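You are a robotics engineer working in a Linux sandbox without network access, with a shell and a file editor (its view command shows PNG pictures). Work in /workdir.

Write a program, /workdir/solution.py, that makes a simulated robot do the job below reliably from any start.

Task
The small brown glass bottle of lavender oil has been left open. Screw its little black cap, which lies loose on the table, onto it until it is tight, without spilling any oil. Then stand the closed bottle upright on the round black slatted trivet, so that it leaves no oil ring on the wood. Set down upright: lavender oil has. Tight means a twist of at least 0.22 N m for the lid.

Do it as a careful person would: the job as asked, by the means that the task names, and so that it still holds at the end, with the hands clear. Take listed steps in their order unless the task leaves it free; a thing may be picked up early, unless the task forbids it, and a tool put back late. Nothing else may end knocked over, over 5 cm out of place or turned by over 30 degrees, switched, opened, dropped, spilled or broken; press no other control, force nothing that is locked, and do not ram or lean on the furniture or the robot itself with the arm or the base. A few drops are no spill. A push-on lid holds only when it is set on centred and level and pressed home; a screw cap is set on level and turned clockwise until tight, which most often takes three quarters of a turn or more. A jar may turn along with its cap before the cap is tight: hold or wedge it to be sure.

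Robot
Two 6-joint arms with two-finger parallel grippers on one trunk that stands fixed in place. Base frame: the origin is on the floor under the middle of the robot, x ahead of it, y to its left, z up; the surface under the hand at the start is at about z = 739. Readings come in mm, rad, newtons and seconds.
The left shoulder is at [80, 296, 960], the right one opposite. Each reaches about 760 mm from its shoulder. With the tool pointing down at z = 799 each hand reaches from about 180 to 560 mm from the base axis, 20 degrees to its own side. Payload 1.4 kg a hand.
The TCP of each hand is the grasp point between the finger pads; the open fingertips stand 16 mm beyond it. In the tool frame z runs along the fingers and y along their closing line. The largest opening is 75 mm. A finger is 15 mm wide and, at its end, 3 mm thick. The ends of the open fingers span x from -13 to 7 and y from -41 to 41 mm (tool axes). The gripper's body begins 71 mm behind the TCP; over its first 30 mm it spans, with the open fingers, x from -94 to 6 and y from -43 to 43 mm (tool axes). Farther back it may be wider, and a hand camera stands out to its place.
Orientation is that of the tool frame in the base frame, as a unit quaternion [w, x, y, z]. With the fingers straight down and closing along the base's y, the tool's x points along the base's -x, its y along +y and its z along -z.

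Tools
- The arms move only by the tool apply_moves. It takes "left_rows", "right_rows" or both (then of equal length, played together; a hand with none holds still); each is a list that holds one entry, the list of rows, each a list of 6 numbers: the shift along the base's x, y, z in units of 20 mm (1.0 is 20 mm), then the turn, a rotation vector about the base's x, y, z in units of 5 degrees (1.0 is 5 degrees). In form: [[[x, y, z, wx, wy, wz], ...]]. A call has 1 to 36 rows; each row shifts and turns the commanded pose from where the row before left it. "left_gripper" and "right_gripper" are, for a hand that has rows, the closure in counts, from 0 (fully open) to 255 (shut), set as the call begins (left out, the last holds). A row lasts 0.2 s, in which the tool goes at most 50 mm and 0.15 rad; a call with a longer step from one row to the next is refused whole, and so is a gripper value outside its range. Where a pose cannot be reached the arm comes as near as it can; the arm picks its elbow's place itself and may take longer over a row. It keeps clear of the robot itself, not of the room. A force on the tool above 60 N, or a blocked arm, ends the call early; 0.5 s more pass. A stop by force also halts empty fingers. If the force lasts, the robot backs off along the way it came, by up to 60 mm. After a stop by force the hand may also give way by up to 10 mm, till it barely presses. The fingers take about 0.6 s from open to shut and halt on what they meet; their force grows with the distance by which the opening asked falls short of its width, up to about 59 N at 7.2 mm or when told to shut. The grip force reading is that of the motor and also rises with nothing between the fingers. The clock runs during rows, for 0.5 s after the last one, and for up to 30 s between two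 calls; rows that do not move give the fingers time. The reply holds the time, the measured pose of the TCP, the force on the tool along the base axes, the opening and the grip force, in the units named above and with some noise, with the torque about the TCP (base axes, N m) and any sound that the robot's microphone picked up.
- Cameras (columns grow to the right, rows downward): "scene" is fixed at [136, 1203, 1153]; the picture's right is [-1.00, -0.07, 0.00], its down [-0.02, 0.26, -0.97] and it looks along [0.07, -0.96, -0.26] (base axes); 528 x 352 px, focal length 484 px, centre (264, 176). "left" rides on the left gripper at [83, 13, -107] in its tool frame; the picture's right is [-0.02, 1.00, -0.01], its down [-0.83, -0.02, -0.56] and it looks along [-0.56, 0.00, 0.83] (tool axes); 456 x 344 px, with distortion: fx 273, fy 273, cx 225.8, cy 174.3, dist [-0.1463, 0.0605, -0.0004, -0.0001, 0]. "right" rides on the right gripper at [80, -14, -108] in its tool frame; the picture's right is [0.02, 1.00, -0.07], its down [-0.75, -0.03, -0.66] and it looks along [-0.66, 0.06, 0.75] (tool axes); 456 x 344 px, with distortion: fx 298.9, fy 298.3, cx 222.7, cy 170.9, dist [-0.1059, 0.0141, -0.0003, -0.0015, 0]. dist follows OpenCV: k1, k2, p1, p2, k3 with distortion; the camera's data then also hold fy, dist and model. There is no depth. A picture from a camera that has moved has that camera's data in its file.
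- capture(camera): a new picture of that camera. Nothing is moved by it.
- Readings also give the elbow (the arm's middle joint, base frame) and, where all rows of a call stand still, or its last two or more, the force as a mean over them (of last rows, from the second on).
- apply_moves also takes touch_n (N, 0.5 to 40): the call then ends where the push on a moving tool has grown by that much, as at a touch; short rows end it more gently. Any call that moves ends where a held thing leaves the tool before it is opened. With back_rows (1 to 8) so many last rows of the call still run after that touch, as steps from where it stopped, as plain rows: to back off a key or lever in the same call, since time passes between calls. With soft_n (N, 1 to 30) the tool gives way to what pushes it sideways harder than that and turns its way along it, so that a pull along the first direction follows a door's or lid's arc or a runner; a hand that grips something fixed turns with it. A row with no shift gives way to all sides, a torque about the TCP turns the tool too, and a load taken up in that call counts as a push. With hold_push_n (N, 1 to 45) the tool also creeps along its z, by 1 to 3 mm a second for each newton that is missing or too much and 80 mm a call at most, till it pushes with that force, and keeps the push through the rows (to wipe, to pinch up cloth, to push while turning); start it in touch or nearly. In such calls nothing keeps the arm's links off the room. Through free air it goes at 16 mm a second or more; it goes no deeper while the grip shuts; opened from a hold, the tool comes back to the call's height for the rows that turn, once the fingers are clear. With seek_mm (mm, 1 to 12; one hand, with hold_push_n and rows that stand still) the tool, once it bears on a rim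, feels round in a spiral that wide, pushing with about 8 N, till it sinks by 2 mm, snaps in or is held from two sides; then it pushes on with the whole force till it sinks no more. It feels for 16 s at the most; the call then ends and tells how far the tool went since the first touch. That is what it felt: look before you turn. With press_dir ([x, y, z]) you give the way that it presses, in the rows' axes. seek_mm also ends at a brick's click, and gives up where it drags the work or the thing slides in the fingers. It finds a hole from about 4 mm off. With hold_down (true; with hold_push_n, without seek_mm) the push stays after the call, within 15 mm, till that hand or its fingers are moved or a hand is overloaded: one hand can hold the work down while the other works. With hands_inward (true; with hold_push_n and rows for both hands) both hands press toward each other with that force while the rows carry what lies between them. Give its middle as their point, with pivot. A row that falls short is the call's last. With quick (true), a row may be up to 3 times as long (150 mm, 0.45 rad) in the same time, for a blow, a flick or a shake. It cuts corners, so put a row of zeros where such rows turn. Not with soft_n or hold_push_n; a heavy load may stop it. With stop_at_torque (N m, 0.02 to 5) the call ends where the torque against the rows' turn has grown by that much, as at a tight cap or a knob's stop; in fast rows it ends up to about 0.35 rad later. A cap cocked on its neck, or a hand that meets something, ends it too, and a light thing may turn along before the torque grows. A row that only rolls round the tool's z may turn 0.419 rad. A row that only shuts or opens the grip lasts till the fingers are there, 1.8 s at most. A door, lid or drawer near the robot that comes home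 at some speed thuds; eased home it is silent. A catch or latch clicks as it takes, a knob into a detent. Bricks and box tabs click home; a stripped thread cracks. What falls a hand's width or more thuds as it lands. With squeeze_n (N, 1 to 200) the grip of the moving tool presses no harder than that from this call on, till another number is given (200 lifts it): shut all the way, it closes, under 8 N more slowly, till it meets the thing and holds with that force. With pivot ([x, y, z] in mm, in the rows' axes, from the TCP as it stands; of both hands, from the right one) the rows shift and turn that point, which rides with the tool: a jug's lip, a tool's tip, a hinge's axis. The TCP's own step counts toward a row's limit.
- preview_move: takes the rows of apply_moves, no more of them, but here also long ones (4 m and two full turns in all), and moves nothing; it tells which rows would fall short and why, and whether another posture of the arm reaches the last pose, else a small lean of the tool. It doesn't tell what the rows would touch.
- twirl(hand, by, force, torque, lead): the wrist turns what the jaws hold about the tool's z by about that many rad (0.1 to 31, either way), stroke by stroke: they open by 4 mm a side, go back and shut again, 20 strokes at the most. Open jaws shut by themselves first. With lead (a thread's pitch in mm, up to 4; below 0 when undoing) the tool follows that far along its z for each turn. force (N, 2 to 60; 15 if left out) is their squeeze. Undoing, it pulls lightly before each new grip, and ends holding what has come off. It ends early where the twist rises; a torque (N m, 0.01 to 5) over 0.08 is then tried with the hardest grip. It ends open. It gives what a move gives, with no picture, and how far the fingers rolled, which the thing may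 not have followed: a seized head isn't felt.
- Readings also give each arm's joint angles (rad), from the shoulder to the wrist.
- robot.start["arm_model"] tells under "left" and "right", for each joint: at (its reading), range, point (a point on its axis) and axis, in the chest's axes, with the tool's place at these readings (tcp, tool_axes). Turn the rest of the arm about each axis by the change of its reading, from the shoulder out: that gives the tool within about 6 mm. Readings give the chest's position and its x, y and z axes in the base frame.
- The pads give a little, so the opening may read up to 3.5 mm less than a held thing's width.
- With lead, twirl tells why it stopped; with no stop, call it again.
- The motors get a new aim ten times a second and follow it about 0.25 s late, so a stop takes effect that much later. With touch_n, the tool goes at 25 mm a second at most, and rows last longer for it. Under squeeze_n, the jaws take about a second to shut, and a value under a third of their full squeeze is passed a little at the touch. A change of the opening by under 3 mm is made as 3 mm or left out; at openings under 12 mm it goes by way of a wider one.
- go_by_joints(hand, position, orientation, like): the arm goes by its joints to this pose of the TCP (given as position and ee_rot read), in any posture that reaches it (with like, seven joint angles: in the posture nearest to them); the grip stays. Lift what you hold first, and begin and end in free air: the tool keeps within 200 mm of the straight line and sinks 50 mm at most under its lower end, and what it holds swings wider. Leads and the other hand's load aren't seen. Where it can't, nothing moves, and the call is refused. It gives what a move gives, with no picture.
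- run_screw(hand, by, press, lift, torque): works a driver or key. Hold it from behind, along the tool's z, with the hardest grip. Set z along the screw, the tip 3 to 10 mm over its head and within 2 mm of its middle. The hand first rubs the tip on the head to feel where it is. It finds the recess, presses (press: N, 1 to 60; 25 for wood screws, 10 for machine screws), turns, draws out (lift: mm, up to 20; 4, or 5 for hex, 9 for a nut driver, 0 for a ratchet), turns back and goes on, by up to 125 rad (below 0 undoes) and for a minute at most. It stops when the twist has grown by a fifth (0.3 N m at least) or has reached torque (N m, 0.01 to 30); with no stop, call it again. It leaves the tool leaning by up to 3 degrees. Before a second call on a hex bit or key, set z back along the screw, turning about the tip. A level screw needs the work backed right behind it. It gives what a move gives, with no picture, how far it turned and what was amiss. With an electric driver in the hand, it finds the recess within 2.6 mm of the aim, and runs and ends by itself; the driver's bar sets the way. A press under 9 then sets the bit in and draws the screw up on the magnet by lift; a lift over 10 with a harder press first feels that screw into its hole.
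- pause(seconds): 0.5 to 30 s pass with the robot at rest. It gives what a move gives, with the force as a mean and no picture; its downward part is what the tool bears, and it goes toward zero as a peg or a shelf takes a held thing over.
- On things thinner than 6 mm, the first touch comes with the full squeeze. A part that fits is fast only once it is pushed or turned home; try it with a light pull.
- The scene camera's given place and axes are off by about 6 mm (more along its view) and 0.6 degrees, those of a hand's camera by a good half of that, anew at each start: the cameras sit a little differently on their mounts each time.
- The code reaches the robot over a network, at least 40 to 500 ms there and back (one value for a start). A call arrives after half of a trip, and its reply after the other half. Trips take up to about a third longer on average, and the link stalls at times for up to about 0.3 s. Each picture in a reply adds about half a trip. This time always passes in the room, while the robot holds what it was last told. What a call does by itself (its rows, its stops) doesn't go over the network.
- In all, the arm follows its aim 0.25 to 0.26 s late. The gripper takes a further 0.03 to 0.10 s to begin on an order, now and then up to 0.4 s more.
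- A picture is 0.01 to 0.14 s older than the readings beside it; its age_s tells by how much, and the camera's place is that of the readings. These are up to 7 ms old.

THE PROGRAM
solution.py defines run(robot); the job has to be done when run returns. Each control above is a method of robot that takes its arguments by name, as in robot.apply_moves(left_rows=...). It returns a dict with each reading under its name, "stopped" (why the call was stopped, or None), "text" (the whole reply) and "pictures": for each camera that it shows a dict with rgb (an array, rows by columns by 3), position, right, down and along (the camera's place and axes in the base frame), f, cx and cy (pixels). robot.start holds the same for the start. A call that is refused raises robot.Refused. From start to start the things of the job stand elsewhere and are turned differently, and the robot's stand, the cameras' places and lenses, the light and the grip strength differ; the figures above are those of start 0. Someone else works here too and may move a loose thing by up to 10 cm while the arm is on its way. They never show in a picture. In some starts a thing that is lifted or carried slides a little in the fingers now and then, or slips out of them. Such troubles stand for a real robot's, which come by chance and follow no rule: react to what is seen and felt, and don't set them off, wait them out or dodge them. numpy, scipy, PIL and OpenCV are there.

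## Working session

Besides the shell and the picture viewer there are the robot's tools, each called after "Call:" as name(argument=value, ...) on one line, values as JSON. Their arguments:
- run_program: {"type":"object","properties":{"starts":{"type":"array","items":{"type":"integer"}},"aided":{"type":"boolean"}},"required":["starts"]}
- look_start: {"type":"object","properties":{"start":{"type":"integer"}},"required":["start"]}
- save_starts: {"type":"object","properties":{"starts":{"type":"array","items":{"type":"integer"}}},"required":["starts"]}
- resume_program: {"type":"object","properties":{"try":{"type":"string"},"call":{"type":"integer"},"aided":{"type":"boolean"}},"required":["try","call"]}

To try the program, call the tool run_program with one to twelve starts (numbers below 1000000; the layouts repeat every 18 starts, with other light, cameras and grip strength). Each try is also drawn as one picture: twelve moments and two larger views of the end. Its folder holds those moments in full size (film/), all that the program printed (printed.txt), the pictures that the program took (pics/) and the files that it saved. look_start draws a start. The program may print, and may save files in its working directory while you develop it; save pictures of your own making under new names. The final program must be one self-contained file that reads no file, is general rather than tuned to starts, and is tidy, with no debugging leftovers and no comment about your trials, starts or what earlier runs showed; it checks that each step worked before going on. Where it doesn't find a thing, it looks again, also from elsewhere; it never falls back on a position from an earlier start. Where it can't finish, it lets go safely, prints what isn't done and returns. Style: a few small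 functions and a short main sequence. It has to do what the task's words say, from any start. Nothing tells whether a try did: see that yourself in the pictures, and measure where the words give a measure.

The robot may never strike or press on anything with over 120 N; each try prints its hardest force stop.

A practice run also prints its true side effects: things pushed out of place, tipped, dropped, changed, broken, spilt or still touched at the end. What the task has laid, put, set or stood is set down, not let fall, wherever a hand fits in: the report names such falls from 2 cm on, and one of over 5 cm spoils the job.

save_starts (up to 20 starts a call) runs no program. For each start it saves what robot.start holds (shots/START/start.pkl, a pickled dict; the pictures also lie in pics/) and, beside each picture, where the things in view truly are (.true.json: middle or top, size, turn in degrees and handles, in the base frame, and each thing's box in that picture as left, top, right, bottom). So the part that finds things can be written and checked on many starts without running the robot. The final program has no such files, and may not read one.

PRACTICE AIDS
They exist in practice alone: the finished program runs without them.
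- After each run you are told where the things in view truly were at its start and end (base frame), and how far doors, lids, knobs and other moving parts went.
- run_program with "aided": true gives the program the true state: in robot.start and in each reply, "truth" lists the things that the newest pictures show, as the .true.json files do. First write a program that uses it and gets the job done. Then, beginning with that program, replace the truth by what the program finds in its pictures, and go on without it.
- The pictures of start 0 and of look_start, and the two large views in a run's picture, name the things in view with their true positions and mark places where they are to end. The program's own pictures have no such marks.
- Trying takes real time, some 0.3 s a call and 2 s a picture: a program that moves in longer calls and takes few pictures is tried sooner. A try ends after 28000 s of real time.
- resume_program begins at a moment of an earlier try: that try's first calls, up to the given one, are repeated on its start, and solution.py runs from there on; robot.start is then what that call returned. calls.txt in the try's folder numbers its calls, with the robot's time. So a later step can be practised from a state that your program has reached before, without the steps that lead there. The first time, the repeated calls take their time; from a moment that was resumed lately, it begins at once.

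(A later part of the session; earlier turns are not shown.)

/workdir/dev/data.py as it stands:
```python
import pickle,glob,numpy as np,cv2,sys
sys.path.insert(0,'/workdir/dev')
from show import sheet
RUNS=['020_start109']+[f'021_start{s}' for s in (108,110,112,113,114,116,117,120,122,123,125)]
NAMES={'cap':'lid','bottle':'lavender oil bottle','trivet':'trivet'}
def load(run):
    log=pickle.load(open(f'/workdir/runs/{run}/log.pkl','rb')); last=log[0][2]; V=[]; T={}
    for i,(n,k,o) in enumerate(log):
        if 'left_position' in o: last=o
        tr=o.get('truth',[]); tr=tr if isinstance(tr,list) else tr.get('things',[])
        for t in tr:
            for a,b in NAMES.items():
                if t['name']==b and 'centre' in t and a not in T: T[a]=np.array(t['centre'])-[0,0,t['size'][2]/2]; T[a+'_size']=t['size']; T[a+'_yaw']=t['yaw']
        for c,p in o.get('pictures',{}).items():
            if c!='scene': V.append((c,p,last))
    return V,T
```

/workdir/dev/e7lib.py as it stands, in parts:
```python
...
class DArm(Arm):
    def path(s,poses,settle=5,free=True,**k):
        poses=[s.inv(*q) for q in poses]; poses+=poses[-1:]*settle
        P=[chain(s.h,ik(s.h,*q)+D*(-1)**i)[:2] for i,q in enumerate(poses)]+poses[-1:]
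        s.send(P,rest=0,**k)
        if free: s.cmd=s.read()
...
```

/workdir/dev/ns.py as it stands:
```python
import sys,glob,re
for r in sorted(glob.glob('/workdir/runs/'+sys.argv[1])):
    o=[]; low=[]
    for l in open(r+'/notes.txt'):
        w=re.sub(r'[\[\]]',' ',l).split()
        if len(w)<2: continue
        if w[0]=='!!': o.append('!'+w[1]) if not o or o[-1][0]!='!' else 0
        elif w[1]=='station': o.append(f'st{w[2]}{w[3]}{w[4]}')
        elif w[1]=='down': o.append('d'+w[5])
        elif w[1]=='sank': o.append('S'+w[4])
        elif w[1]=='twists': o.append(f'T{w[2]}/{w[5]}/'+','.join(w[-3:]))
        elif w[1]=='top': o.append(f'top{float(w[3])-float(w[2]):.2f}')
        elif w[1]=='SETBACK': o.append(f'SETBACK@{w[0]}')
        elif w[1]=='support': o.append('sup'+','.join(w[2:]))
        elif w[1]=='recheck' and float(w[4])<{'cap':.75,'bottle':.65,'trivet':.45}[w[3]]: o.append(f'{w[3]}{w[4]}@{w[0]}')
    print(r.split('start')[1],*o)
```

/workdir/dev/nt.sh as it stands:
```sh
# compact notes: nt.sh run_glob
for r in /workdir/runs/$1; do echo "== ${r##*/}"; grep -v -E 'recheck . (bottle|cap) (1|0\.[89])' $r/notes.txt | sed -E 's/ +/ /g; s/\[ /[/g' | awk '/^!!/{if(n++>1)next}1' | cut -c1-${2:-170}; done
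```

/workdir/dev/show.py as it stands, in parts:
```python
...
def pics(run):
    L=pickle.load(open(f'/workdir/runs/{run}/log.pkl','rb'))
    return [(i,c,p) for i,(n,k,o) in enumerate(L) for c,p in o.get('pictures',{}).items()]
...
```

Call:
run_program(starts=[1998,1999,2000,2001,2002,2003,2004,2005,2015])

```text
start 1998: the program ran to its end; ended at 685 s after 261 calls; force stops 0; side effects: none; picture: runs/033_start1998/film.png
truly, at the start (base frame, mm): lavender oil bottle middle [383.0, 52.0, 779.0], turned -113.0 degrees; trivet top [304.0, 320.0, 757.0], turned 153.0 degrees; trivet middle [304.0, 320.0, 748.0], turned 153.0 degrees; lid middle [222.0, -106.0, 748.0], turned 125.0 degrees; jar lid middle [513.0, 401.0, 860.0], turned 37.0 degrees; jam jar middle [513.0, 401.0, 800.0], turned 37.0 degrees; double hot plate cord middle [521.0, -82.0, 748.0]; double hot plate plug middle [550.0, 39.0, 791.0], turned 5.0 degrees; small cooking pot middle [507.0, -321.0, 850.0], turned 95.0 degrees; wooden spoon middle [550.0, -311.0, 901.0], turned -141.0 degrees
truly, at the end (base frame, mm): lavender oil bottle middle [298.0, 314.0, 797.0], turned -81.0 degrees; trivet top [304.0, 320.0, 757.0], turned 153.0 degrees; lid middle [298.0, 314.0, 832.0], turned 178.0 degrees; wooden spoon middle [550.0, -311.0, 901.0], turned -141.0 degrees; small cooking pot middle [507.0, -321.0, 850.0], turned 95.0 degrees; jar lid middle [513.0, 401.0, 860.0], turned 37.0 degrees; trivet middle [304.0, 320.0, 748.0], turned 153.0 degrees; screw cap middle [239.0, -581.0, 1021.0], turned 15.0 degrees; jam jar middle [513.0, 401.0, 800.0], turned 37.0 degrees; glass water bottle middle [239.0, -581.0, 883.0], turned 15.0 degrees; double hot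 plate middle [539.0, -461.0, 772.0], turned 103.0 degrees; wooden spoon middle [596.0, -572.0, 901.0], turned -147.0 degrees; double hot plate cord middle [521.0, -82.0, 748.0]; wide cooking pot middle [570.0, -600.0, 850.0], turned 95.0 degrees; spray bottle middle [401.0, -657.0, 781.0], turned 38.0 degrees; double hot plate plug middle [550.0, 39.0, 791.0], turned 5.0 degrees
truly, parts that move: right heat knob turns from 0 (shut) to 130 (open) degrees: 0 at the start, 0 to 0 on the way, 0 at the end
Done: the bottle is closed tight and stands on the trivet.

start 1999: the program ran to its end; ended at 715 s after 269 calls; force stops 0; side effects: none; picture: runs/033_start1999/film.png
truly, at the start (base frame, mm): lavender oil bottle middle [447.0, -167.0, 774.0], turned -109.0 degrees; trivet top [305.0, 232.0, 753.0], turned 168.0 degrees; screw cap middle [159.0, -570.0, 1017.0], turned 69.0 degrees; glass water bottle middle [159.0, -570.0, 879.0], turned 69.0 degrees; spray button middle [305.0, -658.0, 826.0], slid to -0.0 (shut 0.0, open 5.0); spray bottle middle [305.0, -658.0, 776.0], turned 57.0 degrees; lid middle [199.0, -78.0, 743.0], turned 130.0 degrees; wooden spoon middle [502.0, -349.0, 897.0], turned -149.0 degrees; trivet middle [305.0, 232.0, 744.0], turned 168.0 degrees; wooden spoon middle [510.0, -614.0, 897.0], turned -155.0 degrees; glass jar middle [220.0, -721.0, 800.0], turned 11.0 degrees; small cooking pot middle [459.0, -353.0, 846.0], turned 87.0 degrees; double hot plate middle [469.0, -495.0, 767.0], turned 94.0 degrees; wide cooking pot middle [480.0, -638.0, 846.0], turned 87.0 degrees; double hot plate plug middle [554.0, -3.0, 787.0], turned -3.0 degrees; double hot plate cord middle [507.0, -118.0, 744.0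]
truly, at the end (base frame, mm): lavender oil bottle middle [305.0, 221.0, 793.0], turned -45.0 degrees; trivet top [305.0, 232.0, 753.0], turned 168.0 degrees; wooden spoon middle [502.0, -349.0, 897.0], turned -149.0 degrees; lid middle [305.0, 221.0, 828.0], turned -114.0 degrees; small cooking pot middle [459.0, -353.0, 846.0], turned 87.0 degrees; trivet middle [305.0, 232.0, 744.0], turned 168.0 degrees; jar lid middle [550.0, 366.0, 855.0], turned 87.0 degrees; screw cap middle [159.0, -570.0, 1017.0], turned 69.0 degrees; jam jar middle [550.0, 366.0, 796.0], turned 87.0 degrees; double hot plate middle [469.0, -495.0, 767.0], turned 94.0 degrees; glass water bottle middle [159.0, -570.0, 879.0], turned 69.0 degrees; wooden spoon middle [510.0, -614.0, 897.0], turned -155.0 degrees; double hot plate cord middle [507.0, -118.0, 744.0]; wide cooking pot middle [480.0, -638.0, 846.0], turned 87.0 degrees; spray bottle middle [305.0, -658.0, 776.0], turned 57.0 degrees; double hot plate plug middle [554.0, -3.0, 787.0], turned -3.0 degrees
truly, parts that move: spray button slides from 0 (shut) to 5 (open) mm: -0 at the start, -0 to -0 on the way, -0 at the end
Done: the bottle is closed tight and stands on the trivet.

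start 2000: the program ran to its end; ended at 616 s after 234 calls; force stops 0; side effects: none; picture: runs/033_start2000/film.png
truly, at the start (base frame, mm): lavender oil bottle middle [338.0, -100.0, 784.0], turned -12.0 degrees; trivet top [250.0, 135.0, 763.0], turned 146.0 degrees; trivet middle [250.0, 135.0, 754.0], turned 146.0 degrees; lid middle [218.0, -103.0, 753.0], turned 140.0 degrees; wooden spoon middle [531.0, -345.0, 906.0], turned -148.0 degrees; small cooking pot middle [488.0, -350.0, 856.0], turned 88.0 degrees; double hot plate cord middle [531.0, -115.0, 753.0]; double hot plate plug middle [576.0, 1.0, 796.0], turned -2.0 degrees; jar lid middle [564.0, 353.0, 865.0], turned 51.0 degrees; jam jar middle [564.0, 353.0, 805.0], turned 51.0 degrees; double hot plate middle [501.0, -492.0, 777.0], turned 95.0 degrees
truly, at the end (base frame, mm): lavender oil bottle middle [254.0, 140.0, 803.0], turned 1.0 degrees; trivet top [250.0, 135.0, 763.0], turned 146.0 degrees; wooden spoon middle [531.0, -345.0, 906.0], turned -148.0 degrees; small cooking pot middle [488.0, -350.0, 856.0], turned 88.0 degrees; lid middle [254.0, 140.0, 838.0], turned -108.0 degrees; jar lid middle [564.0, 353.0, 865.0], turned 51.0 degrees; jam jar middle [564.0, 353.0, 805.0], turned 51.0 degrees; trivet middle [250.0, 135.0, 754.0], turned 146.0 degrees; double hot plate middle [501.0, -492.0, 777.0], turned 95.0 degrees; wooden spoon middle [544.0, -610.0, 906.0], turned -154.0 degrees; double hot plate cord middle [531.0, -115.0, 753.0]; wide cooking pot middle [515.0, -635.0, 856.0], turned 88.0 degrees; double hot plate plug middle [576.0, 1.0, 796.0], turned -2.0 degrees
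truly, parts that move: spray button slides from 0 (shut) to 5 (open) mm: -0 at the start, -0 to -0 on the way, -0 at the end
Done: the bottle is closed tight and stands on the trivet.

start 2001: the program ran to its end; ended at 824 s after 285 calls; force stops 0; side effects: none; picture: runs/033_start2001/film.png
truly, at the start (base frame, mm): lavender oil bottle middle [392.0, -47.0, 776.0], turned -150.0 degrees; trivet top [301.0, 231.0, 754.0], turned -135.0 degrees; trivet middle [301.0, 231.0, 745.0], turned -135.0 degrees; lid middle [251.0, -67.0, 745.0], turned 63.0 degrees; wooden spoon middle [598.0, -272.0, 899.0], turned -139.0 degrees; small cooking pot middle [555.0, -283.0, 848.0], turned 97.0 degrees; double hot plate plug middle [588.0, 77.0, 789.0], turned 7.0 degrees; double hot plate cord middle [562.0, -44.0, 746.0]; glass water bottle middle [295.0, -558.0, 881.0], turned 17.0 degrees; double hot plate middle [591.0, -422.0, 769.0], turned 104.0 degrees
truly, at the end (base frame, mm): lavender oil bottle middle [297.0, 236.0, 794.0], turned -114.0 degrees; trivet top [301.0, 231.0, 754.0], turned -135.0 degrees; lid middle [297.0, 236.0, 829.0], turned -159.0 degrees; trivet middle [301.0, 231.0, 745.0], turned -135.0 degrees; wooden spoon middle [598.0, -272.0, 899.0], turned -139.0 degrees; small cooking pot middle [555.0, -283.0, 848.0], turned 97.0 degrees; glass water bottle middle [295.0, -558.0, 881.0], turned 17.0 degrees; jam jar middle [516.0, 508.0, 798.0], turned 44.0 degrees; double hot plate middle [591.0, -422.0, 769.0], turned 104.0 degrees; wooden spoon middle [651.0, -531.0, 899.0], turned -145.0 degrees; spray bottle middle [456.0, -633.0, 778.0], turned 45.0 degrees; double hot plate plug middle [588.0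, 77.0, 789.0], turned 7.0 degrees; wide cooking pot middle [626.0, -560.0, 848.0], turned 97.0 degrees; plant oils leaflet middle [22.0, -430.0, 737.0], its own corners [[116.0, -533.0, 737.0], [136.0, -349.0, 736.0], [-73.0, -327.0, 737.0], [-93.0, -510.0, 737.0]], 100% lying open; double hot plate cord middle [562.0, -44.0, 746.0]
truly, parts that move: spray button slides from 0 (shut) to 5 (open) mm: -0 at the start, -0 to -0 on the way, -0 at the end
Done: the bottle is closed tight and stands on the trivet.

start 2002: the program ran to its end; ended at 1010 s after 346 calls; force stops 0; side effects: none; picture: runs/033_start2002/film.png
truly, at the start (base frame, mm): lavender oil bottle middle [271.0, -174.0, 782.0], turned 107.0 degrees; trivet top [269.0, 107.0, 760.0], turned -160.0 degrees; trivet middle [269.0, 107.0, 751.0], turned -160.0 degrees; lid middle [216.0, -161.0, 751.0], turned 74.0 degrees; wooden spoon middle [519.0, -428.0, 905.0], turned -150.0 degrees; small cooking pot middle [475.0, -431.0, 854.0], turned 86.0 degrees; double hot plate cord middle [526.0, -197.0, 752.0]; double hot plate plug middle [575.0, -83.0, 795.0], turned -4.0 degrees; double hot plate middle [484.0, -574.0, 775.0], turned 94.0 degrees; jar lid middle [574.0, 303.0, 863.0], turned 136.0 degrees
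truly, at the end (base frame, mm): lavender oil bottle middle [272.0, 114.0, 800.0], turned 120.0 degrees; trivet top [269.0, 107.0, 760.0], turned -160.0 degrees; wooden spoon middle [519.0, -428.0, 905.0], turned -150.0 degrees; small cooking pot middle [475.0, -431.0, 854.0], turned 86.0 degrees; lid middle [272.0, 114.0, 835.0], turned 172.0 degrees; jam jar middle [574.0, 303.0, 804.0], turned 136.0 degrees; trivet middle [269.0, 107.0, 751.0], turned -160.0 degrees; double hot plate cord middle [526.0, -197.0, 752.0]; double hot plate middle [484.0, -574.0, 775.0], turned 94.0 degrees; double hot plate plug middle [575.0, -83.0, 795.0], turned -4.0 degrees
Setback: the bottle isn't where it was.
Done: the bottle is closed tight and stands on the trivet.

start 2003: the program ran to its end; ended at 700 s after 254 calls; force stops 0; side effects: none; picture: runs/033_start2003/film.png
truly, at the start (base frame, mm): lavender oil bottle middle [300.0, -108.0, 785.0], turned -105.0 degrees; trivet top [243.0, 265.0, 763.0], turned 176.0 degrees; lid middle [249.0, -115.0, 754.0], turned 133.0 degrees; trivet middle [243.0, 265.0, 754.0], turned 176.0 degrees; wooden spoon middle [586.0, -331.0, 908.0], turned -142.0 degrees; small cooking pot middle [543.0, -341.0, 857.0], turned 94.0 degrees; double hot plate cord middle [562.0, -102.0, 755.0]; double hot plate plug middle [595.0, 18.0, 798.0], turned 4.0 degrees; jar lid middle [537.0, 357.0, 866.0], turned 82.0 degrees; jam jar middle [537.0, 357.0, 807.0], turned 82.0 degrees
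truly, at the end (base frame, mm): lavender oil bottle middle [242.0, 252.0, 803.0], turned -73.0 degrees; trivet top [243.0, 265.0, 763.0], turned 176.0 degrees; lid middle [242.0, 252.0, 837.0], turned -78.0 degrees; wooden spoon middle [586.0, -331.0, 908.0], turned -142.0 degrees; trivet middle [243.0, 265.0, 754.0], turned 176.0 degrees; small cooking pot middle [543.0, -341.0, 857.0], turned 94.0 degrees; screw cap middle [289.0, -599.0, 1028.0], turned 9.0 degrees; jam jar middle [537.0, 357.0, 807.0], turned 82.0 degrees; glass water bottle middle [289.0, -599.0, 890.0], turned 9.0 degrees; double hot plate middle [572.0, -481.0, 778.0], turned 101.0 degrees; double hot plate cord middle [562.0, -102.0, 755.0]; wooden spoon middle [626.0, -593.0, 908.0], turned -148.0 degrees; spray bottle middle [424.0, -666.0, 787.0], turned 25.0 degrees; wide cooking pot middle [600.0, -621.0, 857.0], turned 94.0 degrees
truly, parts that move: spray button slides from 0 (shut) to 5 (open) mm: -0 at the start, -0 to -0 on the way, -0 at the end
Done: the bottle is closed tight and stands on the trivet.

start 2004: the program ran to its end; ended at 758 s after 296 calls; force stops 0; side effects: none; picture: runs/033_start2004/film.png
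truly, at the start (base frame, mm): lavender oil bottle middle [421.0, -175.0, 787.0], turned -89.0 degrees; trivet top [262.0, 76.0, 766.0], turned 116.0 degrees; trivet middle [262.0, 76.0, 757.0], turned 116.0 degrees; wooden spoon middle [524.0, -373.0, 909.0], turned -146.0 degrees; lid middle [216.0, -141.0, 756.0], turned 61.0 degrees; small cooking pot middle [480.0, -379.0, 859.0], turned 90.0 degrees; screw cap middle [205.0, -611.0, 1030.0], turned 73.0 degrees; double hot plate plug middle [559.0, -26.0, 799.0], turned 0.0 degrees; glass water bottle middle [205.0, -611.0, 891.0], turned 73.0 degrees; double hot plate cord middle [517.0, -143.0, 756.0]; double hot plate middle [498.0, -521.0, 780.0], turned 97.0 degrees
truly, at the end (base frame, mm): lavender oil bottle middle [251.0, 74.0, 806.0], turned -46.0 degrees; trivet top [262.0, 76.0, 766.0], turned 116.0 degrees; wooden spoon middle [524.0, -373.0, 909.0], turned -146.0 degrees; small cooking pot middle [480.0, -379.0, 859.0], turned 90.0 degrees; lid middle [251.0, 74.0, 841.0], turned -173.0 degrees; screw cap middle [205.0, -611.0, 1030.0], turned 73.0 degrees; double hot plate middle [498.0, -521.0, 780.0], turned 97.0 degrees; trivet middle [262.0, 76.0, 757.0], turned 116.0 degrees; glass water bottle middle [205.0, -611.0, 891.0], turned 73.0 degrees; double hot plate cord middle [517.0, -143.0, 756.0]; wooden spoon middle [544.0, -637.0, 909.0], turned -152.0 degrees; double hot plate plug middle [559.0, -26.0, 799.0], turned 0.0 degrees; wide cooking pot middle [515.0, -663.0, 859.0], turned 90.0 degrees
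Done: the bottle is closed tight and stands on the trivet.

start 2005: the program ran to its end; ended at 718 s after 270 calls; force stops 0; side effects: none; picture: runs/033_start2005/film.png
truly, at the start (base frame, mm): lavender oil bottle middle [344.0, -199.0, 783.0], turned 133.0 degrees; trivet top [312.0, 45.0, 762.0], turned -82.0 degrees; trivet middle [312.0, 45.0, 752.0], turned -82.0 degrees; lid middle [264.0, -117.0, 752.0], turned 49.0 degrees; screw cap middle [246.0, -578.0, 1025.0], turned 66.0 degrees; wooden spoon middle [579.0, -352.0, 905.0], turned -146.0 degrees; small cooking pot middle [535.0, -358.0, 854.0], turned 90.0 degrees; glass water bottle middle [246.0, -578.0, 887.0], turned 66.0 degrees; double hot plate plug middle [614.0, -5.0, 795.0], turned 0.0 degrees; double hot plate cord middle [572.0, -122.0, 752.0]; plant oils leaflet middle [-13.0, -436.0, 743.0], its own corners [[68.0, -551.0, 743.0], [111.0, -371.0, 743.0], [-93.0, -322.0, 743.0], [-136.0, -502.0, 743.0]], 100% lying open; double hot plate middle [553.0, -500.0, 776.0], turned 97.0 degrees
truly, at the end (base frame, mm): lavender oil bottle middle [322.0, 46.0, 802.0], turned 169.0 degrees; trivet top [312.0, 45.0, 762.0], turned -82.0 degrees; wooden spoon middle [579.0, -352.0, 905.0], turned -146.0 degrees; small cooking pot middle [535.0, -358.0, 854.0], turned 90.0 degrees; screw cap middle [246.0, -578.0, 1025.0], turned 66.0 degrees; glass water bottle middle [246.0, -578.0, 887.0], turned 66.0 degrees; lid middle [322.0, 46.0, 836.0], turned -160.0 degrees; jam jar middle [582.0, 381.0, 804.0], turned 135.0 degrees; double hot plate middle [553.0, -500.0, 776.0], turned 97.0 degrees; trivet middle [312.0, 45.0, 752.0], turned -82.0 degrees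; double hot plate cord middle [572.0, -122.0, 752.0]; wooden spoon middle [599.0, -617.0, 905.0], turned -152.0 degrees; wide cooking pot middle [571.0, -642.0, 854.0], turned 90.0 degrees; plant oils leaflet middle [-13.0, -436.0, 743.0], its own corners [[68.0, -551.0, 743.0], [111.0, -371.0, 743.0], [-93.0, -322.0, 743.0], [-136.0, -502.0, 743.0]], 100% lying open
truly, parts that move: spray button slides from 0 (shut) to 5 (open) mm: -0 at the start, -0 to -0 on the way, -0 at the end
Done: the bottle is closed tight and stands on the trivet.

start 2015: the program ran to its end; ended at 1108 s after 414 calls; force stops 0; side effects: none; picture: runs/033_start2015/film.png
truly, at the start (base frame, mm): lavender oil bottle middle [585.0, 78.0, 783.0], turned -174.0 degrees; trivet top [572.0, -341.0, 761.0], turned -37.0 degrees; wooden spoon middle [358.0, 530.0, 906.0], turned 27.0 degrees; double hot plate plug middle [330.0, -81.0, 795.0], turned 178.0 degrees; wide cooking pot middle [387.0, 555.0, 855.0], turned -92.0 degrees; left heat knob middle [271.0, 479.0, 772.0], turned to 0.0 degrees (shut 0.0, open 130.0); wooden spoon middle [373.0, 266.0, 905.0], turned 32.0 degrees; double hot plate middle [402.0, 413.0, 776.0], turned -84.0 degrees; right heat knob middle [287.0, 322.0, 772.0], turned to 0.0 degrees (shut 0.0, open 130.0); small cooking pot middle [416.0, 271.0, 855.0], turned -92.0 degrees; double hot plate cord middle [374.0, 35.0, 753.0]; spray bottle middle [573.0, 598.0, 785.0], turned 158.0 degrees; trivet middle [572.0, -341.0, 752.0], turned -37.0 degrees; jar lid middle [325.0, -537.0, 864.0], turned -102.0 degrees; table spoon middle [492.0, 706.0, 750.0], turned -4.0 degrees; screw cap middle [692.0, 494.0, 1026.0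], turned 179.0 degrees
truly, at the end (base frame, mm): lavender oil bottle middle [581.0, -337.0, 801.0], turned 135.0 degrees; trivet top [572.0, -341.0, 761.0], turned -37.0 degrees; wooden spoon middle [373.0, 266.0, 905.0], turned 32.0 degrees; small cooking pot middle [416.0, 271.0, 855.0], turned -92.0 degrees; jar lid middle [325.0, -537.0, 864.0], turned -102.0 degrees; wooden spoon middle [358.0, 530.0, 906.0], turned 27.0 degrees; double hot plate middle [402.0, 413.0, 776.0], turned -84.0 degrees; wide cooking pot middle [387.0, 555.0, 855.0], turned -92.0 degrees; jam jar middle [325.0, -537.0, 804.0], turned -102.0 degrees; lid middle [581.0, -337.0, 835.0], turned 29.0 degrees; double hot plate plug middle [330.0, -81.0, 795.0], turned 178.0 degrees; trivet middle [572.0, -341.0, 752.0], turned -37.0 degrees; double hot plate cord middle [374.0, 35.0, 753.0]; screw cap middle [692.0, 494.0, 1026.0], turned 179.0 degrees; glass water bottle middle [692.0, 494.0, 888.0], turned 179.0 degrees; spray bottle middle [573.0, 598.0, 785.0], turned 158.0 degrees
truly, parts that move: left heat knob turns from 0 (shut) to 130 (open) degrees: 0 at the start, 0 to 0 on the way, 0 at the end; right heat knob turns from 0 (shut) to 130 (open) degrees: 0 at the start, 0 to 0 on the way, 0 at the end
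Setback: the right arm was stopped (stopped in row 18 (right hand): the held thing left the tool; the commanded pose is now the measured one).
Done: the bottle is closed tight and stands on the trivet.
```

```bash
cd /workdir; cp -r src dev/src_v033; python dev/ns.py '033*'; bash dev/nt.sh '033*2002' 200; bash dev/nt.sh '033*2015' 200
```

```text
1998 sup3.,5.4,0.7,3.1 sup9.9,11.9,0.7,8.1 d-0.1 st13lp40 d-0. S-11.2 T265/0.05/-2,20,61 d-1. top0.23
1999 sup1.,2.6,0.,3.4 sup3.9,5.4,0.8,8.2 d1.2 st9lp40 d0.8 S-11.8 T275/0.12/22,41,85 d-0.7 top0.56
2000 sup0.9,2.8,0.,3.1 sup9.9,7.5,0.8,8.2 st9lp40 d-1. S-11.7 T270/0.04/-0,29,81 d0.4 top0.50
2001 sup6.8,3.7,0.,3.1 sup15.8,11.6,0.,8.3 d-0. st13lp40 d0.6 S-11.6 T275/0.05/6,24,63 d0.3 top0.55
2002 sup2.,4.2,0.,2.8 sup9.8,11.3,0.8,8.2 d-0. st13lp40 d0.2 S-11.7 T275/0.06/4,40,60 bottle0.00@261 SETBACK@261 sup0.8,0.,1.9,1.6 sup0.8,0.,6.8,6.8 d-0.6 top0.36
2003 sup4.,2.9,0.,2.1 sup13.,10.4,0.,3.9 d1.3 st13lp40 d-0. S-11.3 T280/0.11/16,41,92 d2.4 top0.57
2004 sup3.8,2.7,0.8,1.6 sup12.7,9.4,0.8,4.3 d0.8 st9lp52 d0.3 S-11.6 T270/0.05/5,6,49 trivet0.42@274 d2.4 top0.39
2005 sup3.9,2.9,0.,4.7 sup12.9,10.5,0.,12.6 d0.3 st7lp52 d0.3 S-11.4 T270/0.06/4,0,44 d10.4 top0.47
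2015 sup3.,1.6,0.,0.6 sup11.,7.8,0.,4.5 bottle0.64@56 d8.8 d-6.2 st10lp40 d-1.8 S-0.2 S-11.5 T270/0.06/6,13,66 !329 SETBACK@329 sup0.,0.,1.,0.8 sup0.,0.,6.7,6.2 d1.2 top0.42
== 033_start2002
20 support [2. 4.2 0. 2.8]
48 support [9.8 11.3 0.8 8.2]
48 survey cap[218.1 -159.1 741. ] n10 bottle[273.1 -171.7 741. ] n13 trivet[268.9 110. 741. ] n11
48 carry 17 l p75 y214 34 219 [290. -120. 741.]
70 took l [0.3 0.4 32.3] op 30.2 Fz 0.3 
82 down -7.0 [0.5 -0.9 -0. ]
89 set [-0.2 -2.2 0.1]
96 station 13 l p40 y240 r p73 y120 r p73 y120
122 took l [0.1 -0. 33.1] op 30.6 Fz 0.1 
138 took r [1. 1.2 4.4] op 22.6 Fz 1.6 
148 down -7.0 [1.4 2.9 0.2]
152 hook r [2. -3.8 14.9] op 22.6 Fz -0.4 
156 sank [0.6 2.3 -11.7]
248 twists 275 max free 0.06 -2 -2 1 4 40 60
257 carry 17 r p75 y108 34 133 [269.2 110.1 759.1]
261 recheck r bottle 0.00 s0.98 [-1.4 2.3 0. ]
261 SETBACK the bottle isn't where it was
285 support [0.8 0. 1.9 1.6]
306 support [0.8 0. 6.8 6.8]
306 survey bottle[286.2 -123. 741.5] n7 trivet[270. 108.4 741.5] n8
306 carry 17 r p75 y108 34 133 [270. 108.4 759.5]
318 took r [-0.2 -0.2 34.8] op 30.9 Fz -0.3 
325 recheck r trivet 0.72 s0.99 [0.5 -0.1 0. ]
338 down -7.0 [3.2 3.7 -0.6]
340 set [2.3 2.3 3.6]
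345 top 0.29494178 0.65157986
== 033_start2015
0 way [-13. -13. 35.3]
20 support [3. 1.6 0. 0.6]
49 support [11. 7.8 0. 4.5]
49 survey cap[687.7 22.3 744.5] n11 bottle[590.3 79.1 744.5] n9 trivet[577. -343.6 744.5] n5
49 carry 2 l p120 y167 68 147 [440. -60. 744.5]
56 recheck l bottle 0.64 s1.04 [3.8 4.3 0. ]
66 took l [4.3 -0.7 74. ] op 16.7 Fz 0.2 
74 down 3.0 [1.5 -2.8 8.8]
76 set [1.1 -1.5 12. ]
83 carry 6 l p140 y156 8 144 [560. -60. 744.5]
84 way [21.3 -8.4 -8.4]
102 took l [5.1 -4.3 18. ] op 22.4 Fz 3.2 
120 down -12.0 [3.3 -1.7 -6.2]
126 set [0.6 -1.6 -3. ]
130 way [-5.3 -5.3 33.6]
134 station 10 l p40 y250 r p73 y90 r p73 y120
146 way [7.8 7.8 43.4]
158 took l [1. -0.6 35.2] op 30.9 Fz 1.5 
173 took r [1.8 0.2 3.9] op 22.4 Fz 0.2 
183 down -7.0 [0.7 0.3 -1.8]
189 hook r [2.1 -5.1 11.7] op 22.4 Fz -0.7 
193 sank [3.1 3.9 -0.2]
198 hook r [2.5 -4.8 11.2] op 22.4 Fz -1.5 
202 sank [3.5 3.5 -11.5]
306 twists 270 max free 0.06 4 6 6 6 13 66
315 carry 8 r p75 y102 68 65 [576.9 -343.3 764.8]
327 took r [-1.6 -1.3 68.8] op 22.8 Fz 0.5 
!! 329 ['stopped in row 18 (right hand): the held thing left the tool; the commanded pose is now the measured one']
329 SETBACK the right arm was stopped (stopped in row 18 (right hand): the held thing left the tool; the commanded pose is now the measured one)
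355 support [0. 0. 1. 0.8]
374 support [0. 0. 6.7 6.2]
374 survey bottle[472.5 -127.3 741.9] n7 trivet[578.2 -343.7 741.9] n8
374 carry 16 r p75 y93 34 65 [578.2 -343.7 759.9]
389 took r [1.1 -0.2 32.8] op 30.9 Fz -0.3 
396 recheck r trivet 0.83 s1.05 [0.5 -0.2 0. ]
405 down -4.5 [2.8 -0.2 1.2]
408 set [1.6 -1.2 3.6]
413 top 0.25659832 0.67897314
```

View /workdir/runs/033_start2002/film.png

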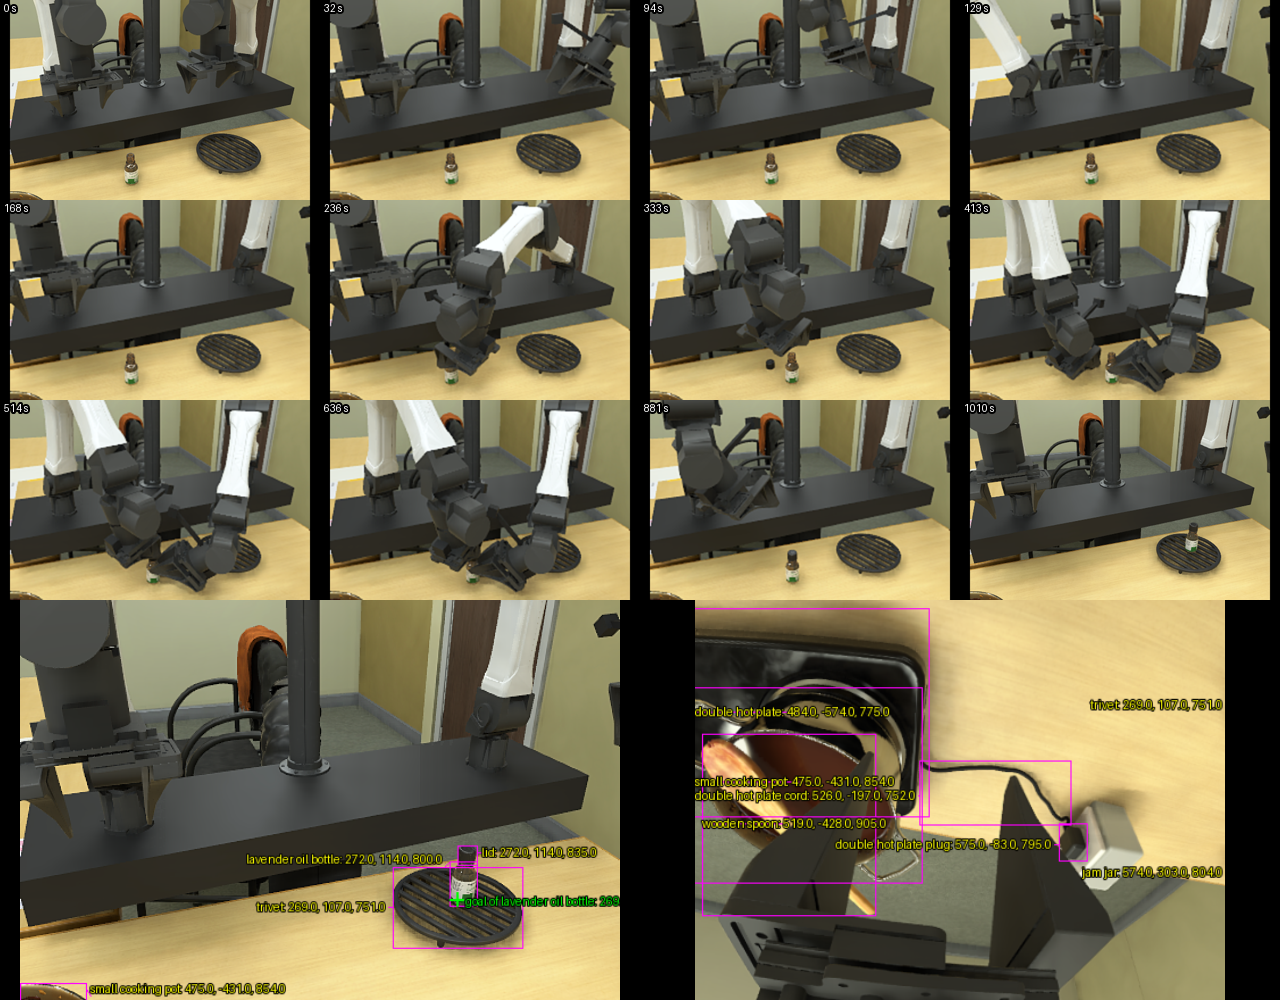

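```bash
cd /workdir; for r in runs/033*; do echo ${r##*start} $(grep -E ' (down|set) ' $r/notes.txt | sed -E 's/ +/ /g; s/\[ /[/g' | cut -d' ' -f2- | tr '\n' ';'); done; cat dev/show.py; ls dev; cat dev/t14.py
```

```text
1998 down -7.0 [1.2 -0.4 -0.1];set [1. -0.2 0.2];down -7.0 [0.9 3.1 -0. ];down -7.0 [-2.8 1.9 -1. ];set [0.4 0.9 -0.7];
1999 down -4.5 [3.4 3.7 1.2];set [1. 1.7 1.2];down -4.5 [0.5 2.1 0.8];down -7.0 [4.7 -4.8 -0.7];set [1.9 -1.5 -0.8];
2000 down -7.0 [0.5 1.8 -1. ];down -7.0 [3.4 -6.4 0.4];set [0.4 -2.2 0.5];
2001 down -7.0 [1.6 -0.3 -0. ];set [0.8 0.5 0.6];down -4.5 [-0.7 1.5 0.6];down -7.0 [4.9 -5.5 0.3];set [2.2 -1.6 0.6];
2002 down -7.0 [0.5 -0.9 -0. ];set [-0.2 -2.2 0.1];down -7.0 [1.4 2.9 0.2];down -7.0 [3.2 3.7 -0.6];set [2.3 2.3 3.6];
2003 down -4.5 [1.6 2. 1.3];set [-0.6 0.5 2. ];down -7.0 [-0.6 3.2 -0. ];down -4.5 [3.9 -3.7 2.4];set [1.5 -1.9 2.6];
2004 down -4.5 [3.5 3.4 0.8];set [0.1 -0.4 1. ];down -7.0 [-0.7 3.4 0.3];down -4.5 [1.2 4.3 2.4];set [-0.9 2.2 3. ];
2005 down -7.0 [1. 0.6 0.3];set [0.7 0.5 0.6];down -7.0 [0.5 3.2 0.3];down 3.0 [1.4 0.6 10.4];set [1.3 -0.6 13. ];
2015 down 3.0 [1.5 -2.8 8.8];set [1.1 -1.5 12. ];down -12.0 [3.3 -1.7 -6.2];set [0.6 -1.6 -3. ];down -7.0 [0.7 0.3 -1.8];down -4.5 [2.8 -0.2 1.2];set [1.6 -1.2 3.6];
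import sys,pickle,numpy as np,cv2
def pics(run):
    L=pickle.load(open(f'/workdir/runs/{run}/log.pkl','rb'))
    return [(i,c,p) for i,(n,k,o) in enumerate(L) for c,p in o.get('pictures',{}).items()]
def sheet(ims,cols=4,name='a',scale=1.0,labels=None):
    h=max(i.shape[0] for i in ims);w=max(i.shape[1] for i in ims)
    rows=(len(ims)+cols-1)//cols
    m=np.zeros((rows*h,cols*w,3),np.uint8)
    for k,i in enumerate(ims):
        if i.ndim==2: i=np.dstack([i]*3)
        m[k//cols*h:k//cols*h+i.shape[0],k%cols*w:k%cols*w+i.shape[1]]=i
        if labels: cv2.putText(m,str(labels[k]),(k%cols*w+3,k//cols*h+16),0,0.55,(0,255,255),2)
    if scale!=1: m=cv2.resize(m,None,fx=scale,fy=scale,interpolation=cv2.INTER_AREA if scale<1 else cv2.INTER_CUBIC)
    cv2.imwrite(f'/workdir/v/{name}.png',m[:,:,::-1])
if __name__=='__main__':
    P=pics(sys.argv[1]); sl=eval('np.s_['+(sys.argv[2] if len(sys.argv)>2 else ':')+']')
    P=P[sl] if isinstance(sl,slice) else [P[i] for i in sl]
    sheet([p['rgb'] for i,c,p in P],cols=int(sys.argv[4]) if len(sys.argv)>4 else 4,scale=float(sys.argv[3]) if len(sys.argv)>3 else 0.7,labels=[f'{i}{c[0]}' for i,c,p in P])
arm.py
base.py
build.sh
cal.py
calib.json
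camtrue.py
data.py
e1.py
e10.py
e11.py
e12.py
e2.py
e3.py
e4.py
e4lib.py
e5.py
e6.py
e7.py
e7lib.py
e8.py
e9.py
ed.py
edgefit.py
grid.py
jfit.py
kin0.py
norun.py
ns.py
nt.sh
scenes.pkl
show.py
src_v028
src_v031
src_v033
stiff.py
t1.py
t10.py
t11.py
t12.py
t13.py
t14.py
t15.py
t16.py
t2.py
t3.py
t4.py
t5.py
t6.py
t7.py
t8.py
t9.py
tfit.py
tfit2.py
tfit3.py
tfit4.py
vis0.py
wrap.py
"""light scenes (no views) from the first survey of logged runs -> /tmp/scenes.pkl"""
from t5 import *
import os
def first_survey(run):
    log=pickle.load(open(f'/workdir/runs/{run}/log.pkl','rb'))
    end=[int(l.split()[0]) for l in open(f'/workdir/runs/{run}/notes.txt') if ' survey ' in l][0] if run>'022' else len(log)
    rd=dict(log[0][2]); A={c:Arm(None,rd,c) for c in ('left','right')}; views=[]
    for n,k,o in log[:end+1]:
        if 'left_position' in o: rd.update(o)
        views+=[View(A[c],p) for c,p in o.get('pictures',{}).items() if c!='scene']
    rd.pop('pictures',None)
    S=Scene.__new__(Scene); S.forget(); S.arms=list(A.values()); things=find_things(views)
    for reach in (45,5):
        for t in things: locate(t,views,[t.foot],reach)
        calibrate(S.arms,views,things)
    S.cap,S.bottle,S.trivet=things; S.table=things[0].foot[2]; S.heights=height_map(views,S.table,things)
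    for t in things: t.sightings=()
    return S
SC=pickle.load(open('/workdir/dev/scenes.pkl','rb')) if os.path.exists('/workdir/dev/scenes.pkl') else {}
if __name__=='__main__':
    for run in sys.argv[1:] or RUNS+['024_start111','026_start133','026_start136','024_start119','026_start161','024_start143']:
        SC[run]=first_survey(run)
    pickle.dump(SC,open('/workdir/dev/scenes.pkl','wb'))
```

```bash
cd /workdir; bash dev/nt.sh '033*2005' 200 | tail -8; cat dev/t12.py; cd dev; python t12.py 033_start2005 left 252 268; python t12.py 033_start2005 right 252 268;  python t12.py 033_start2015 left 64 80
```

```text
225 twists 270 max free 0.06 4 4 2 4 0 44
228 way [2.2 2.2 37.7]
234 carry 17 r p75 y286 34 304 [312.6 43.6 758.3]
248 took r [1.2 -0.3 35.7] op 30.5 Fz 0.1 
255 recheck r trivet 0.67 s1.03 [-0.3 -1. 0. ]
259 down 3.0 [1.4 0.6 10.4]
263 set [1.3 -0.6 13. ]
268 top 0.16325931 0.63527197
from t5 import *
np.set_printoptions(precision=2)
run=sys.argv[1]; name=sys.argv[2]; lo,hi=map(int,sys.argv[3:5])
log=pickle.load(open(f'/workdir/runs/{run}/log.pkl','rb'))
rd=dict(log[0][2]); A=Arm(None,rd,name); C=link_frames(A.joints())[-1]
for i,(n,k,o) in enumerate(log[:hi+1]):
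    if n=='apply_moves' and name+'_rows' in k:
        C0=C; M0=link_frames(A.joints())[-1]; q0=A.joints()
        for r in np.array(k[name+'_rows'][0]): C=frame(spin(np.radians(5*r[3:]))@C[:3,:3],C[:3,3]+20*r[:3])
        rd.update(o); M=link_frames(A.joints())[-1]
        if i>=lo: print(i,len(k[name+'_rows'][0]),'cmd',(C-C0)[:3,3].round(1),'went',(M-M0)[:3,3].round(1),'lag',np.degrees(A.joints()-joint_angles(C)).round(1),'F',A.get('force'),A.get('opening'))
print(A.joints())
[0.06 0.08 0.06 1.35 0.03 0.05]
252 12 cmd [-7.6 28.9  1.1] went [-6.4 29.6  2.6] lag [ 0.  -0.4  1.6 -1.1 -0.2 -0.3] F [ 1.4  1.9 -0.6] 30.0
253 16 cmd [-14.7  44.   -1.1] went [-14.9  44.   -1.4] lag [ 0.1 -0.6  2.  -1.4 -0.1 -0.3] F [ 0.2 -0.5 -1.9] 30.0
254 16 cmd [-13.4  44.8   0.7] went [-13.   44.7   1.3] lag [ 0.1 -0.8  2.3 -1.5 -0.3 -0.2] F [-2.2 -4.3 -0.1] 30.0
256 9 cmd [ 9.5  1.5 -3.7] went [ 9.2  1.3 -4.8] lag [ 0.1 -1.   2.9 -2.  -0.1 -0.4] F [-1.7 -2.3 -1.1] 30.0
257 8 cmd [ 0.2  0.2 -5.9] went [ 0.8  0.2 -3.5] lag [ 0.2 -0.8  2.2 -1.2 -0.5 -0.3] F [-0.2 -0.1  0.7] 30.0
258 7 cmd [-0.   0.  -2.5] went [ 0.2  0.6 -0.2] lag [ 0.2 -1.   1.9 -0.9 -0.5 -0.5] F [ 0.4 -1.6  1.5] 30.0
259 7 cmd [-0.   0.  -2.5] went [0.5 0.1 0.1] lag [ 0.1 -1.5  2.2 -1.  -0.6 -0.6] F [ 0.4 -1.4  2.1] 30.0
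260 9 cmd [ 0.1 -0.1 12.4] went [-1.6 -0.2  3. ] lag [ 0.2 -0.4  2.3 -1.7 -0.2 -0.3] F [ 2.   2.2 -1.1] 30.0
261 7 cmd [ 0.4 -0.5  2. ] went [-0.1 -1.5  0.4] lag [ 0.2 -0.1  2.2 -1.4 -0.1 -0.6] F [ 0.9  0.6 -1.2] 30.0
262 7 cmd [0.2 0.5 0.8] went [-0.   1.1  1.4] lag [ 0.2 -0.3  2.3 -1.6 -0.1 -0.4] F [2.5 4.8 0.3] 29.3
263 10 cmd [ 0.4 -0.1 -6.8] went [ 1.7 -0.7 -2.2] lag [ 0.1 -0.7  2.2 -1.2 -0.4 -0.3] F [-4.  -8.  -0.7] 29.3
264 7 cmd [ 1.2 -0.7  4.6] went [-0.1 -0.6  1. ] lag [ 0.2 -0.3  2.2 -1.3 -0.1 -0.4] F [ 0.7  0.  -1.3] 29.3
265 2 cmd [0. 0. 0.] went [-0.3  0.2 -0. ] lag [ 0.2 -0.3  2.3 -1.3 -0.1 -0.5] F [-1.4  0.2 -0.4] 34.3
266 2 cmd [0. 0. 0.] went [ 0.4 -0.3  0. ] lag [ 0.2 -0.4  2.3 -1.4 -0.1 -0.5] F [ 0.5 -0.1 -0.2] 62.3
267 23 cmd [ 0.5 -0.9 80. ] went [ 1.5 -0.1 83.8] lag [ 0.2 -1.2  2.9 -1.5 -0.5 -0.2] F [0.7 1.8 0.4] 62.3
[ 1.09  0.87 -0.66  1.46 -0.21 -1.1 ]
64 7 cmd [ 1.6 -1.6  1. ] went [ 2.5 -1.9  0.6] lag [-0.   0.   0.5 -0.6  0.1 -0. ] F [-6.4  3.3 -0.2] 55.1
65 8 cmd [-0.9  0.3 -5.6] went [-0.6  0.2 -3.2] lag [ 0.  -0.2  0.3 -0.4 -0.1 -0.1] F [ 0.7 -0.2 -0.2] 55.1
66 2 cmd [0. 0. 0.] went [-1.5  0.7  0.5] lag [ 0.  -0.1 -0.   0.4 -0.2  0. ] F [-4.3  1.5  0.2] 16.7
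67 9 cmd [-1.3  0.8 12.1] went [-3.2  1.7  3.9] lag [-0.1  0.5  0.4  0.   0.2 -0.1] F [-5.7  2.3 -1.3] 16.7
68 20 cmd [-45.5 -45.7   8.2] went [-45.1 -46.7   9. ] lag [-0.1  0.7  0.1  0.1  0.2 -0.2] F [-1.7 -0.1 -1.5] 16.7
69 20 cmd [-48.9 -43.2  -0.2] went [-48.9 -42.4   1.3] lag [-0.   0.5  0.1  0.3 -0.1 -0.1] F [-3.1  1.9 -1.4] 16.7
70 20 cmd [-48.2 -45.   -0.8] went [-48.5 -43.7  -2. ] lag [-0.   0.5  0.2  0.3  0.1 -0.1] F [-3.8  4.  -2. ] 16.7
71 7 cmd [ 0.3 -1.3  4.2] went [ 1.3 -1.8  4.1] lag [ 0.   0.6  0.1  0.1 -0.  -0.2] F [-5.2  3.9 -1.6] 16.7
72 8 cmd [-1.   0.4 -6.9] went [ 0.4 -0.3 -2.5] lag [ 0.1  0.1  0.2 -0.   0.  -0.3] F [-2.   2.1 -0.5] 16.3
73 7 cmd [-0.  -0.  -2.5] went [ 0.7  0.9 -3. ] lag [ 0.2  0.2  0.1 -0.   0.   0.1] F [-4.1  3.   0.1] 16.3
74 7 cmd [-0.  -0.  -2.5] went [-0.8 -2.8 -1.1] lag [-0.1  0.   0.2 -0.3  0.1 -0.3] F [-2.9  3.6  0.9] 16.3
75 9 cmd [ 0.1  0.1 10.7] went [-2.1  2.8  4.7] lag [-0.   0.7  0.2  0.2  0.1 -0.4] F [-1.   0.3 -0.7] 16.3
76 10 cmd [ 0.8 -0.2 -6.3] went [ 1.8 -1.5 -1.3] lag [-0.   0.2  0.   0.3 -0.2 -0.1] F [ 1.1 -0.6 -0.2] 16.3
77 8 cmd [ 1.1 -1.4  5. ] went [ 0.5 -0.6  1.7] lag [ 0.   0.6  0.1  0.3 -0.2 -0.1] F [ 0.  -0.6 -0.4] 16.3
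78 2 cmd [0. 0. 0.] went [0.1 0.1 0.1] lag [ 0.   0.5  0.1  0.3 -0.2 -0.1] F [ 0.   0.2 -1.1] 21.4
79 2 cmd [0. 0. 0.] went [0. 0. 0.] lag [ 0.   0.5  0.1  0.3 -0.2 -0.1] F [-0.9 -0.6 -0.4] 55.4
80 23 cmd [ 1.   0.6 80.1] went [ 3.3 -1.1 81.9] lag [-0.   0.6 -0.4  0.3  0.  -0.1] F [-2.7  2.3 -1.2] 55.4
[-0.76  0.72 -0.45  0.84  0.07 -0.16]
```

```bash
cd /workdir; python dev/ns.py '02[68]*' | sed -E 's/sup[^ ]* //g'; python dev/ns.py '031*' | sed -E 's/sup[^ ]* //g'; cat dev/t5.py | head -30; python dev/show.py 033_start2002 '[-20,-19,-18,-17,-16,-3,-2,-1]' 0.7 4; python - <<'E'
import sys; sys.path.insert(0,'/workdir/dev')
from show import *
print([i for i,c,p in pics('033_start2002')])
E
```

```text
133 d0.5 st-4rp40 d0.4 S-11.4 T285/0.11/36,17,68 d0.7 top0.59
136 !59 SETBACK@59 d-0.7 st14lp40 d1.1 S-0.4 S-11.8 T270/0.06/1,5,53 trivet0.39@337 d2.1 top0.32
161 SETBACK@51 SETBACK@107 d-8.8 SETBACK@218 d1.3 st6lp40 d1. S-11.8 T275/0.06/2,29,57 bottle0.47@478 SETBACK@478 d0.6 top0.56
126 d-0.5 st13lp40 d-0.5 S-11.9 T270/0.06/2,0,56 d-1.2 top0.40
131 d-0.3 st14lp40 d-0.1 S-11.4 T270/0.07/4,29,78 d1.4 top0.59
132 d1. st9lp52 d-0.6 S-11.5 T270/0.07/12,15,66 trivet0.44@259 d-0.3 top0.51
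134 d0.2 st13lp40 d0.1 S-11.2 T270/0.10/18,25,50 d-1.8 top0.52
138 !61 SETBACK@61 d-0.5 st5lp52 d-0.9 S-0.9 S-11.1 T280/0.06/8,12,57 d0.1 top0.55
139 d-0.2 st14lp40 d-0.4 S-11.4 T270/0.06/16,16,49 d-0.8 top0.34
140 d0.5 st13lp40 d-0.1 S-10.9 T275/0.04/8,18,63 d1.2 top0.58
141 bottle0.00@42 SETBACK@42 d0. st13lp40 d1. S-11.6 T270/0.05/7,18,62 d0.9 top0.63
142 d0.3 st12lp40 d-0.7 S-11.1 T270/0.08/-0,26,71 d1.1 top0.44
179 bottle0.53@53 d2.6 SETBACK@104 d-4.3 st10lp40 d-3. S-11.2 T275/0.04/3,32,70 bottle0.53@368 bottle0.56@372 trivet0.33@383 d1.6 top0.62
136 d0.4 st14lp40 d-0.3 S-11.1 T270/0.06/8,5,48 trivet0.39@253 d1.4 top0.28
138 d-0.1 st2lp52 d0.1 S-11.4 T275/0.08/7,18,61 d-0.5 top0.42
143 bottle0.53@63 d-0.2 st-38lp52 SETBACK@92 d-2.2 st10lp52 d-2.5 S-11.7 T270/0.05/2,6,52 d10.3 top0.59
145 d7.9 st10lp40 d0.8 S-0.4 S-11.5 T275/0.10/20,16,62 d5.9 top0.50
146 st8lp52 d-1. S-11.5 T270/0.04/2,33,59 d-0.7 top0.54
147 d9.2 st13lp40 d-0.1 S-11.4 T275/0.06/8,39,54 d-0.4 top0.57
148 d-0. st13lp40 d0.2 S-11.4 T270/0.05/0,34,74 d1.2 top0.49
151 d6.7 st6lp52 d-0.4 S-11.4 T275/0.07/7,23,77 SETBACK@245 d0.4 top0.53
from data import *
note=lambda *a:None
import time
for f in sorted(glob.glob('/workdir/src/*.py')): exec(open(f).read())
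np.set_printoptions(precision=1, suppress=True, linewidth=200)
def solve(run):
    TH=dict(cap=Thing('cap',((11.2,0),(11.2,17.5)),black_on_top,.8),bottle=Thing('bottle',((15.6,38),(15.6,47),(13.2,54),(8.8,77),(8.3,80)),brown_on_top,.7),trivet=Thing('trivet',((90,12),(90,16)),slatted,.4))
    V,T=load(run); rd={}; rd.update(V[0][2]); A={c:Arm(None,rd,c) for c in ('left','right')}; views=[]
    feet=[np.array([x,y,739.]) for x in range(200,800,80) for y in range(-480,481,80)]
    for c,p,o in V: rd.update(o); views.append(View(A[c],p)); views[-1].rgb=p['rgb']
    for t in TH.values(): locate(t,views,feet,45)
    for it in range(2):
        calibrate(list(A.values()),views,list(TH.values()))
        if it==0:
          for t in TH.values():
            locate(t,views,[t.foot],5); t.size=np.median([s.size for s in t.sightings])
    return A,views,TH,T,TH['cap'].foot[2]
if __name__=='__main__':
  ALL={}
  for run in RUNS:
    t0=time.time(); A,views,TH,T,tz=ALL[run]=solve(run)
    print(run,round(time.time()-t0),' '.join(f"{k} n{len(t.sightings)} e{t.foot-T.get(k,t.foot)} r{np.median([norm(s.view.project(t.foot+t.middle())-s.pixel) for s in t.sightings]):.2f} s{t.size*2*t.profile[0][0]/T.get(k+'_size',[24])[0]:.2f}" for k,t in TH.items()))
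  pickle.dump(ALL,open('/tmp/all.pkl','wb'))
[0, 0, 0, 6, 8, 11, 14, 17, 19, 22, 24, 26, 28, 30, 33, 36, 38, 40, 42, 45, 47, 57, 64, 95, 101, 103, 111, 116, 128, 133, 261, 272, 274, 276, 279, 282, 284, 287, 290, 292, 295, 298, 300, 303, 305, 311, 313, 325, 345]
```

```bash
cd /workdir; python dev/show.py 033_start2002 '[30,-4,-3,-1]' 1.0 2
```

```text
(no output)
```

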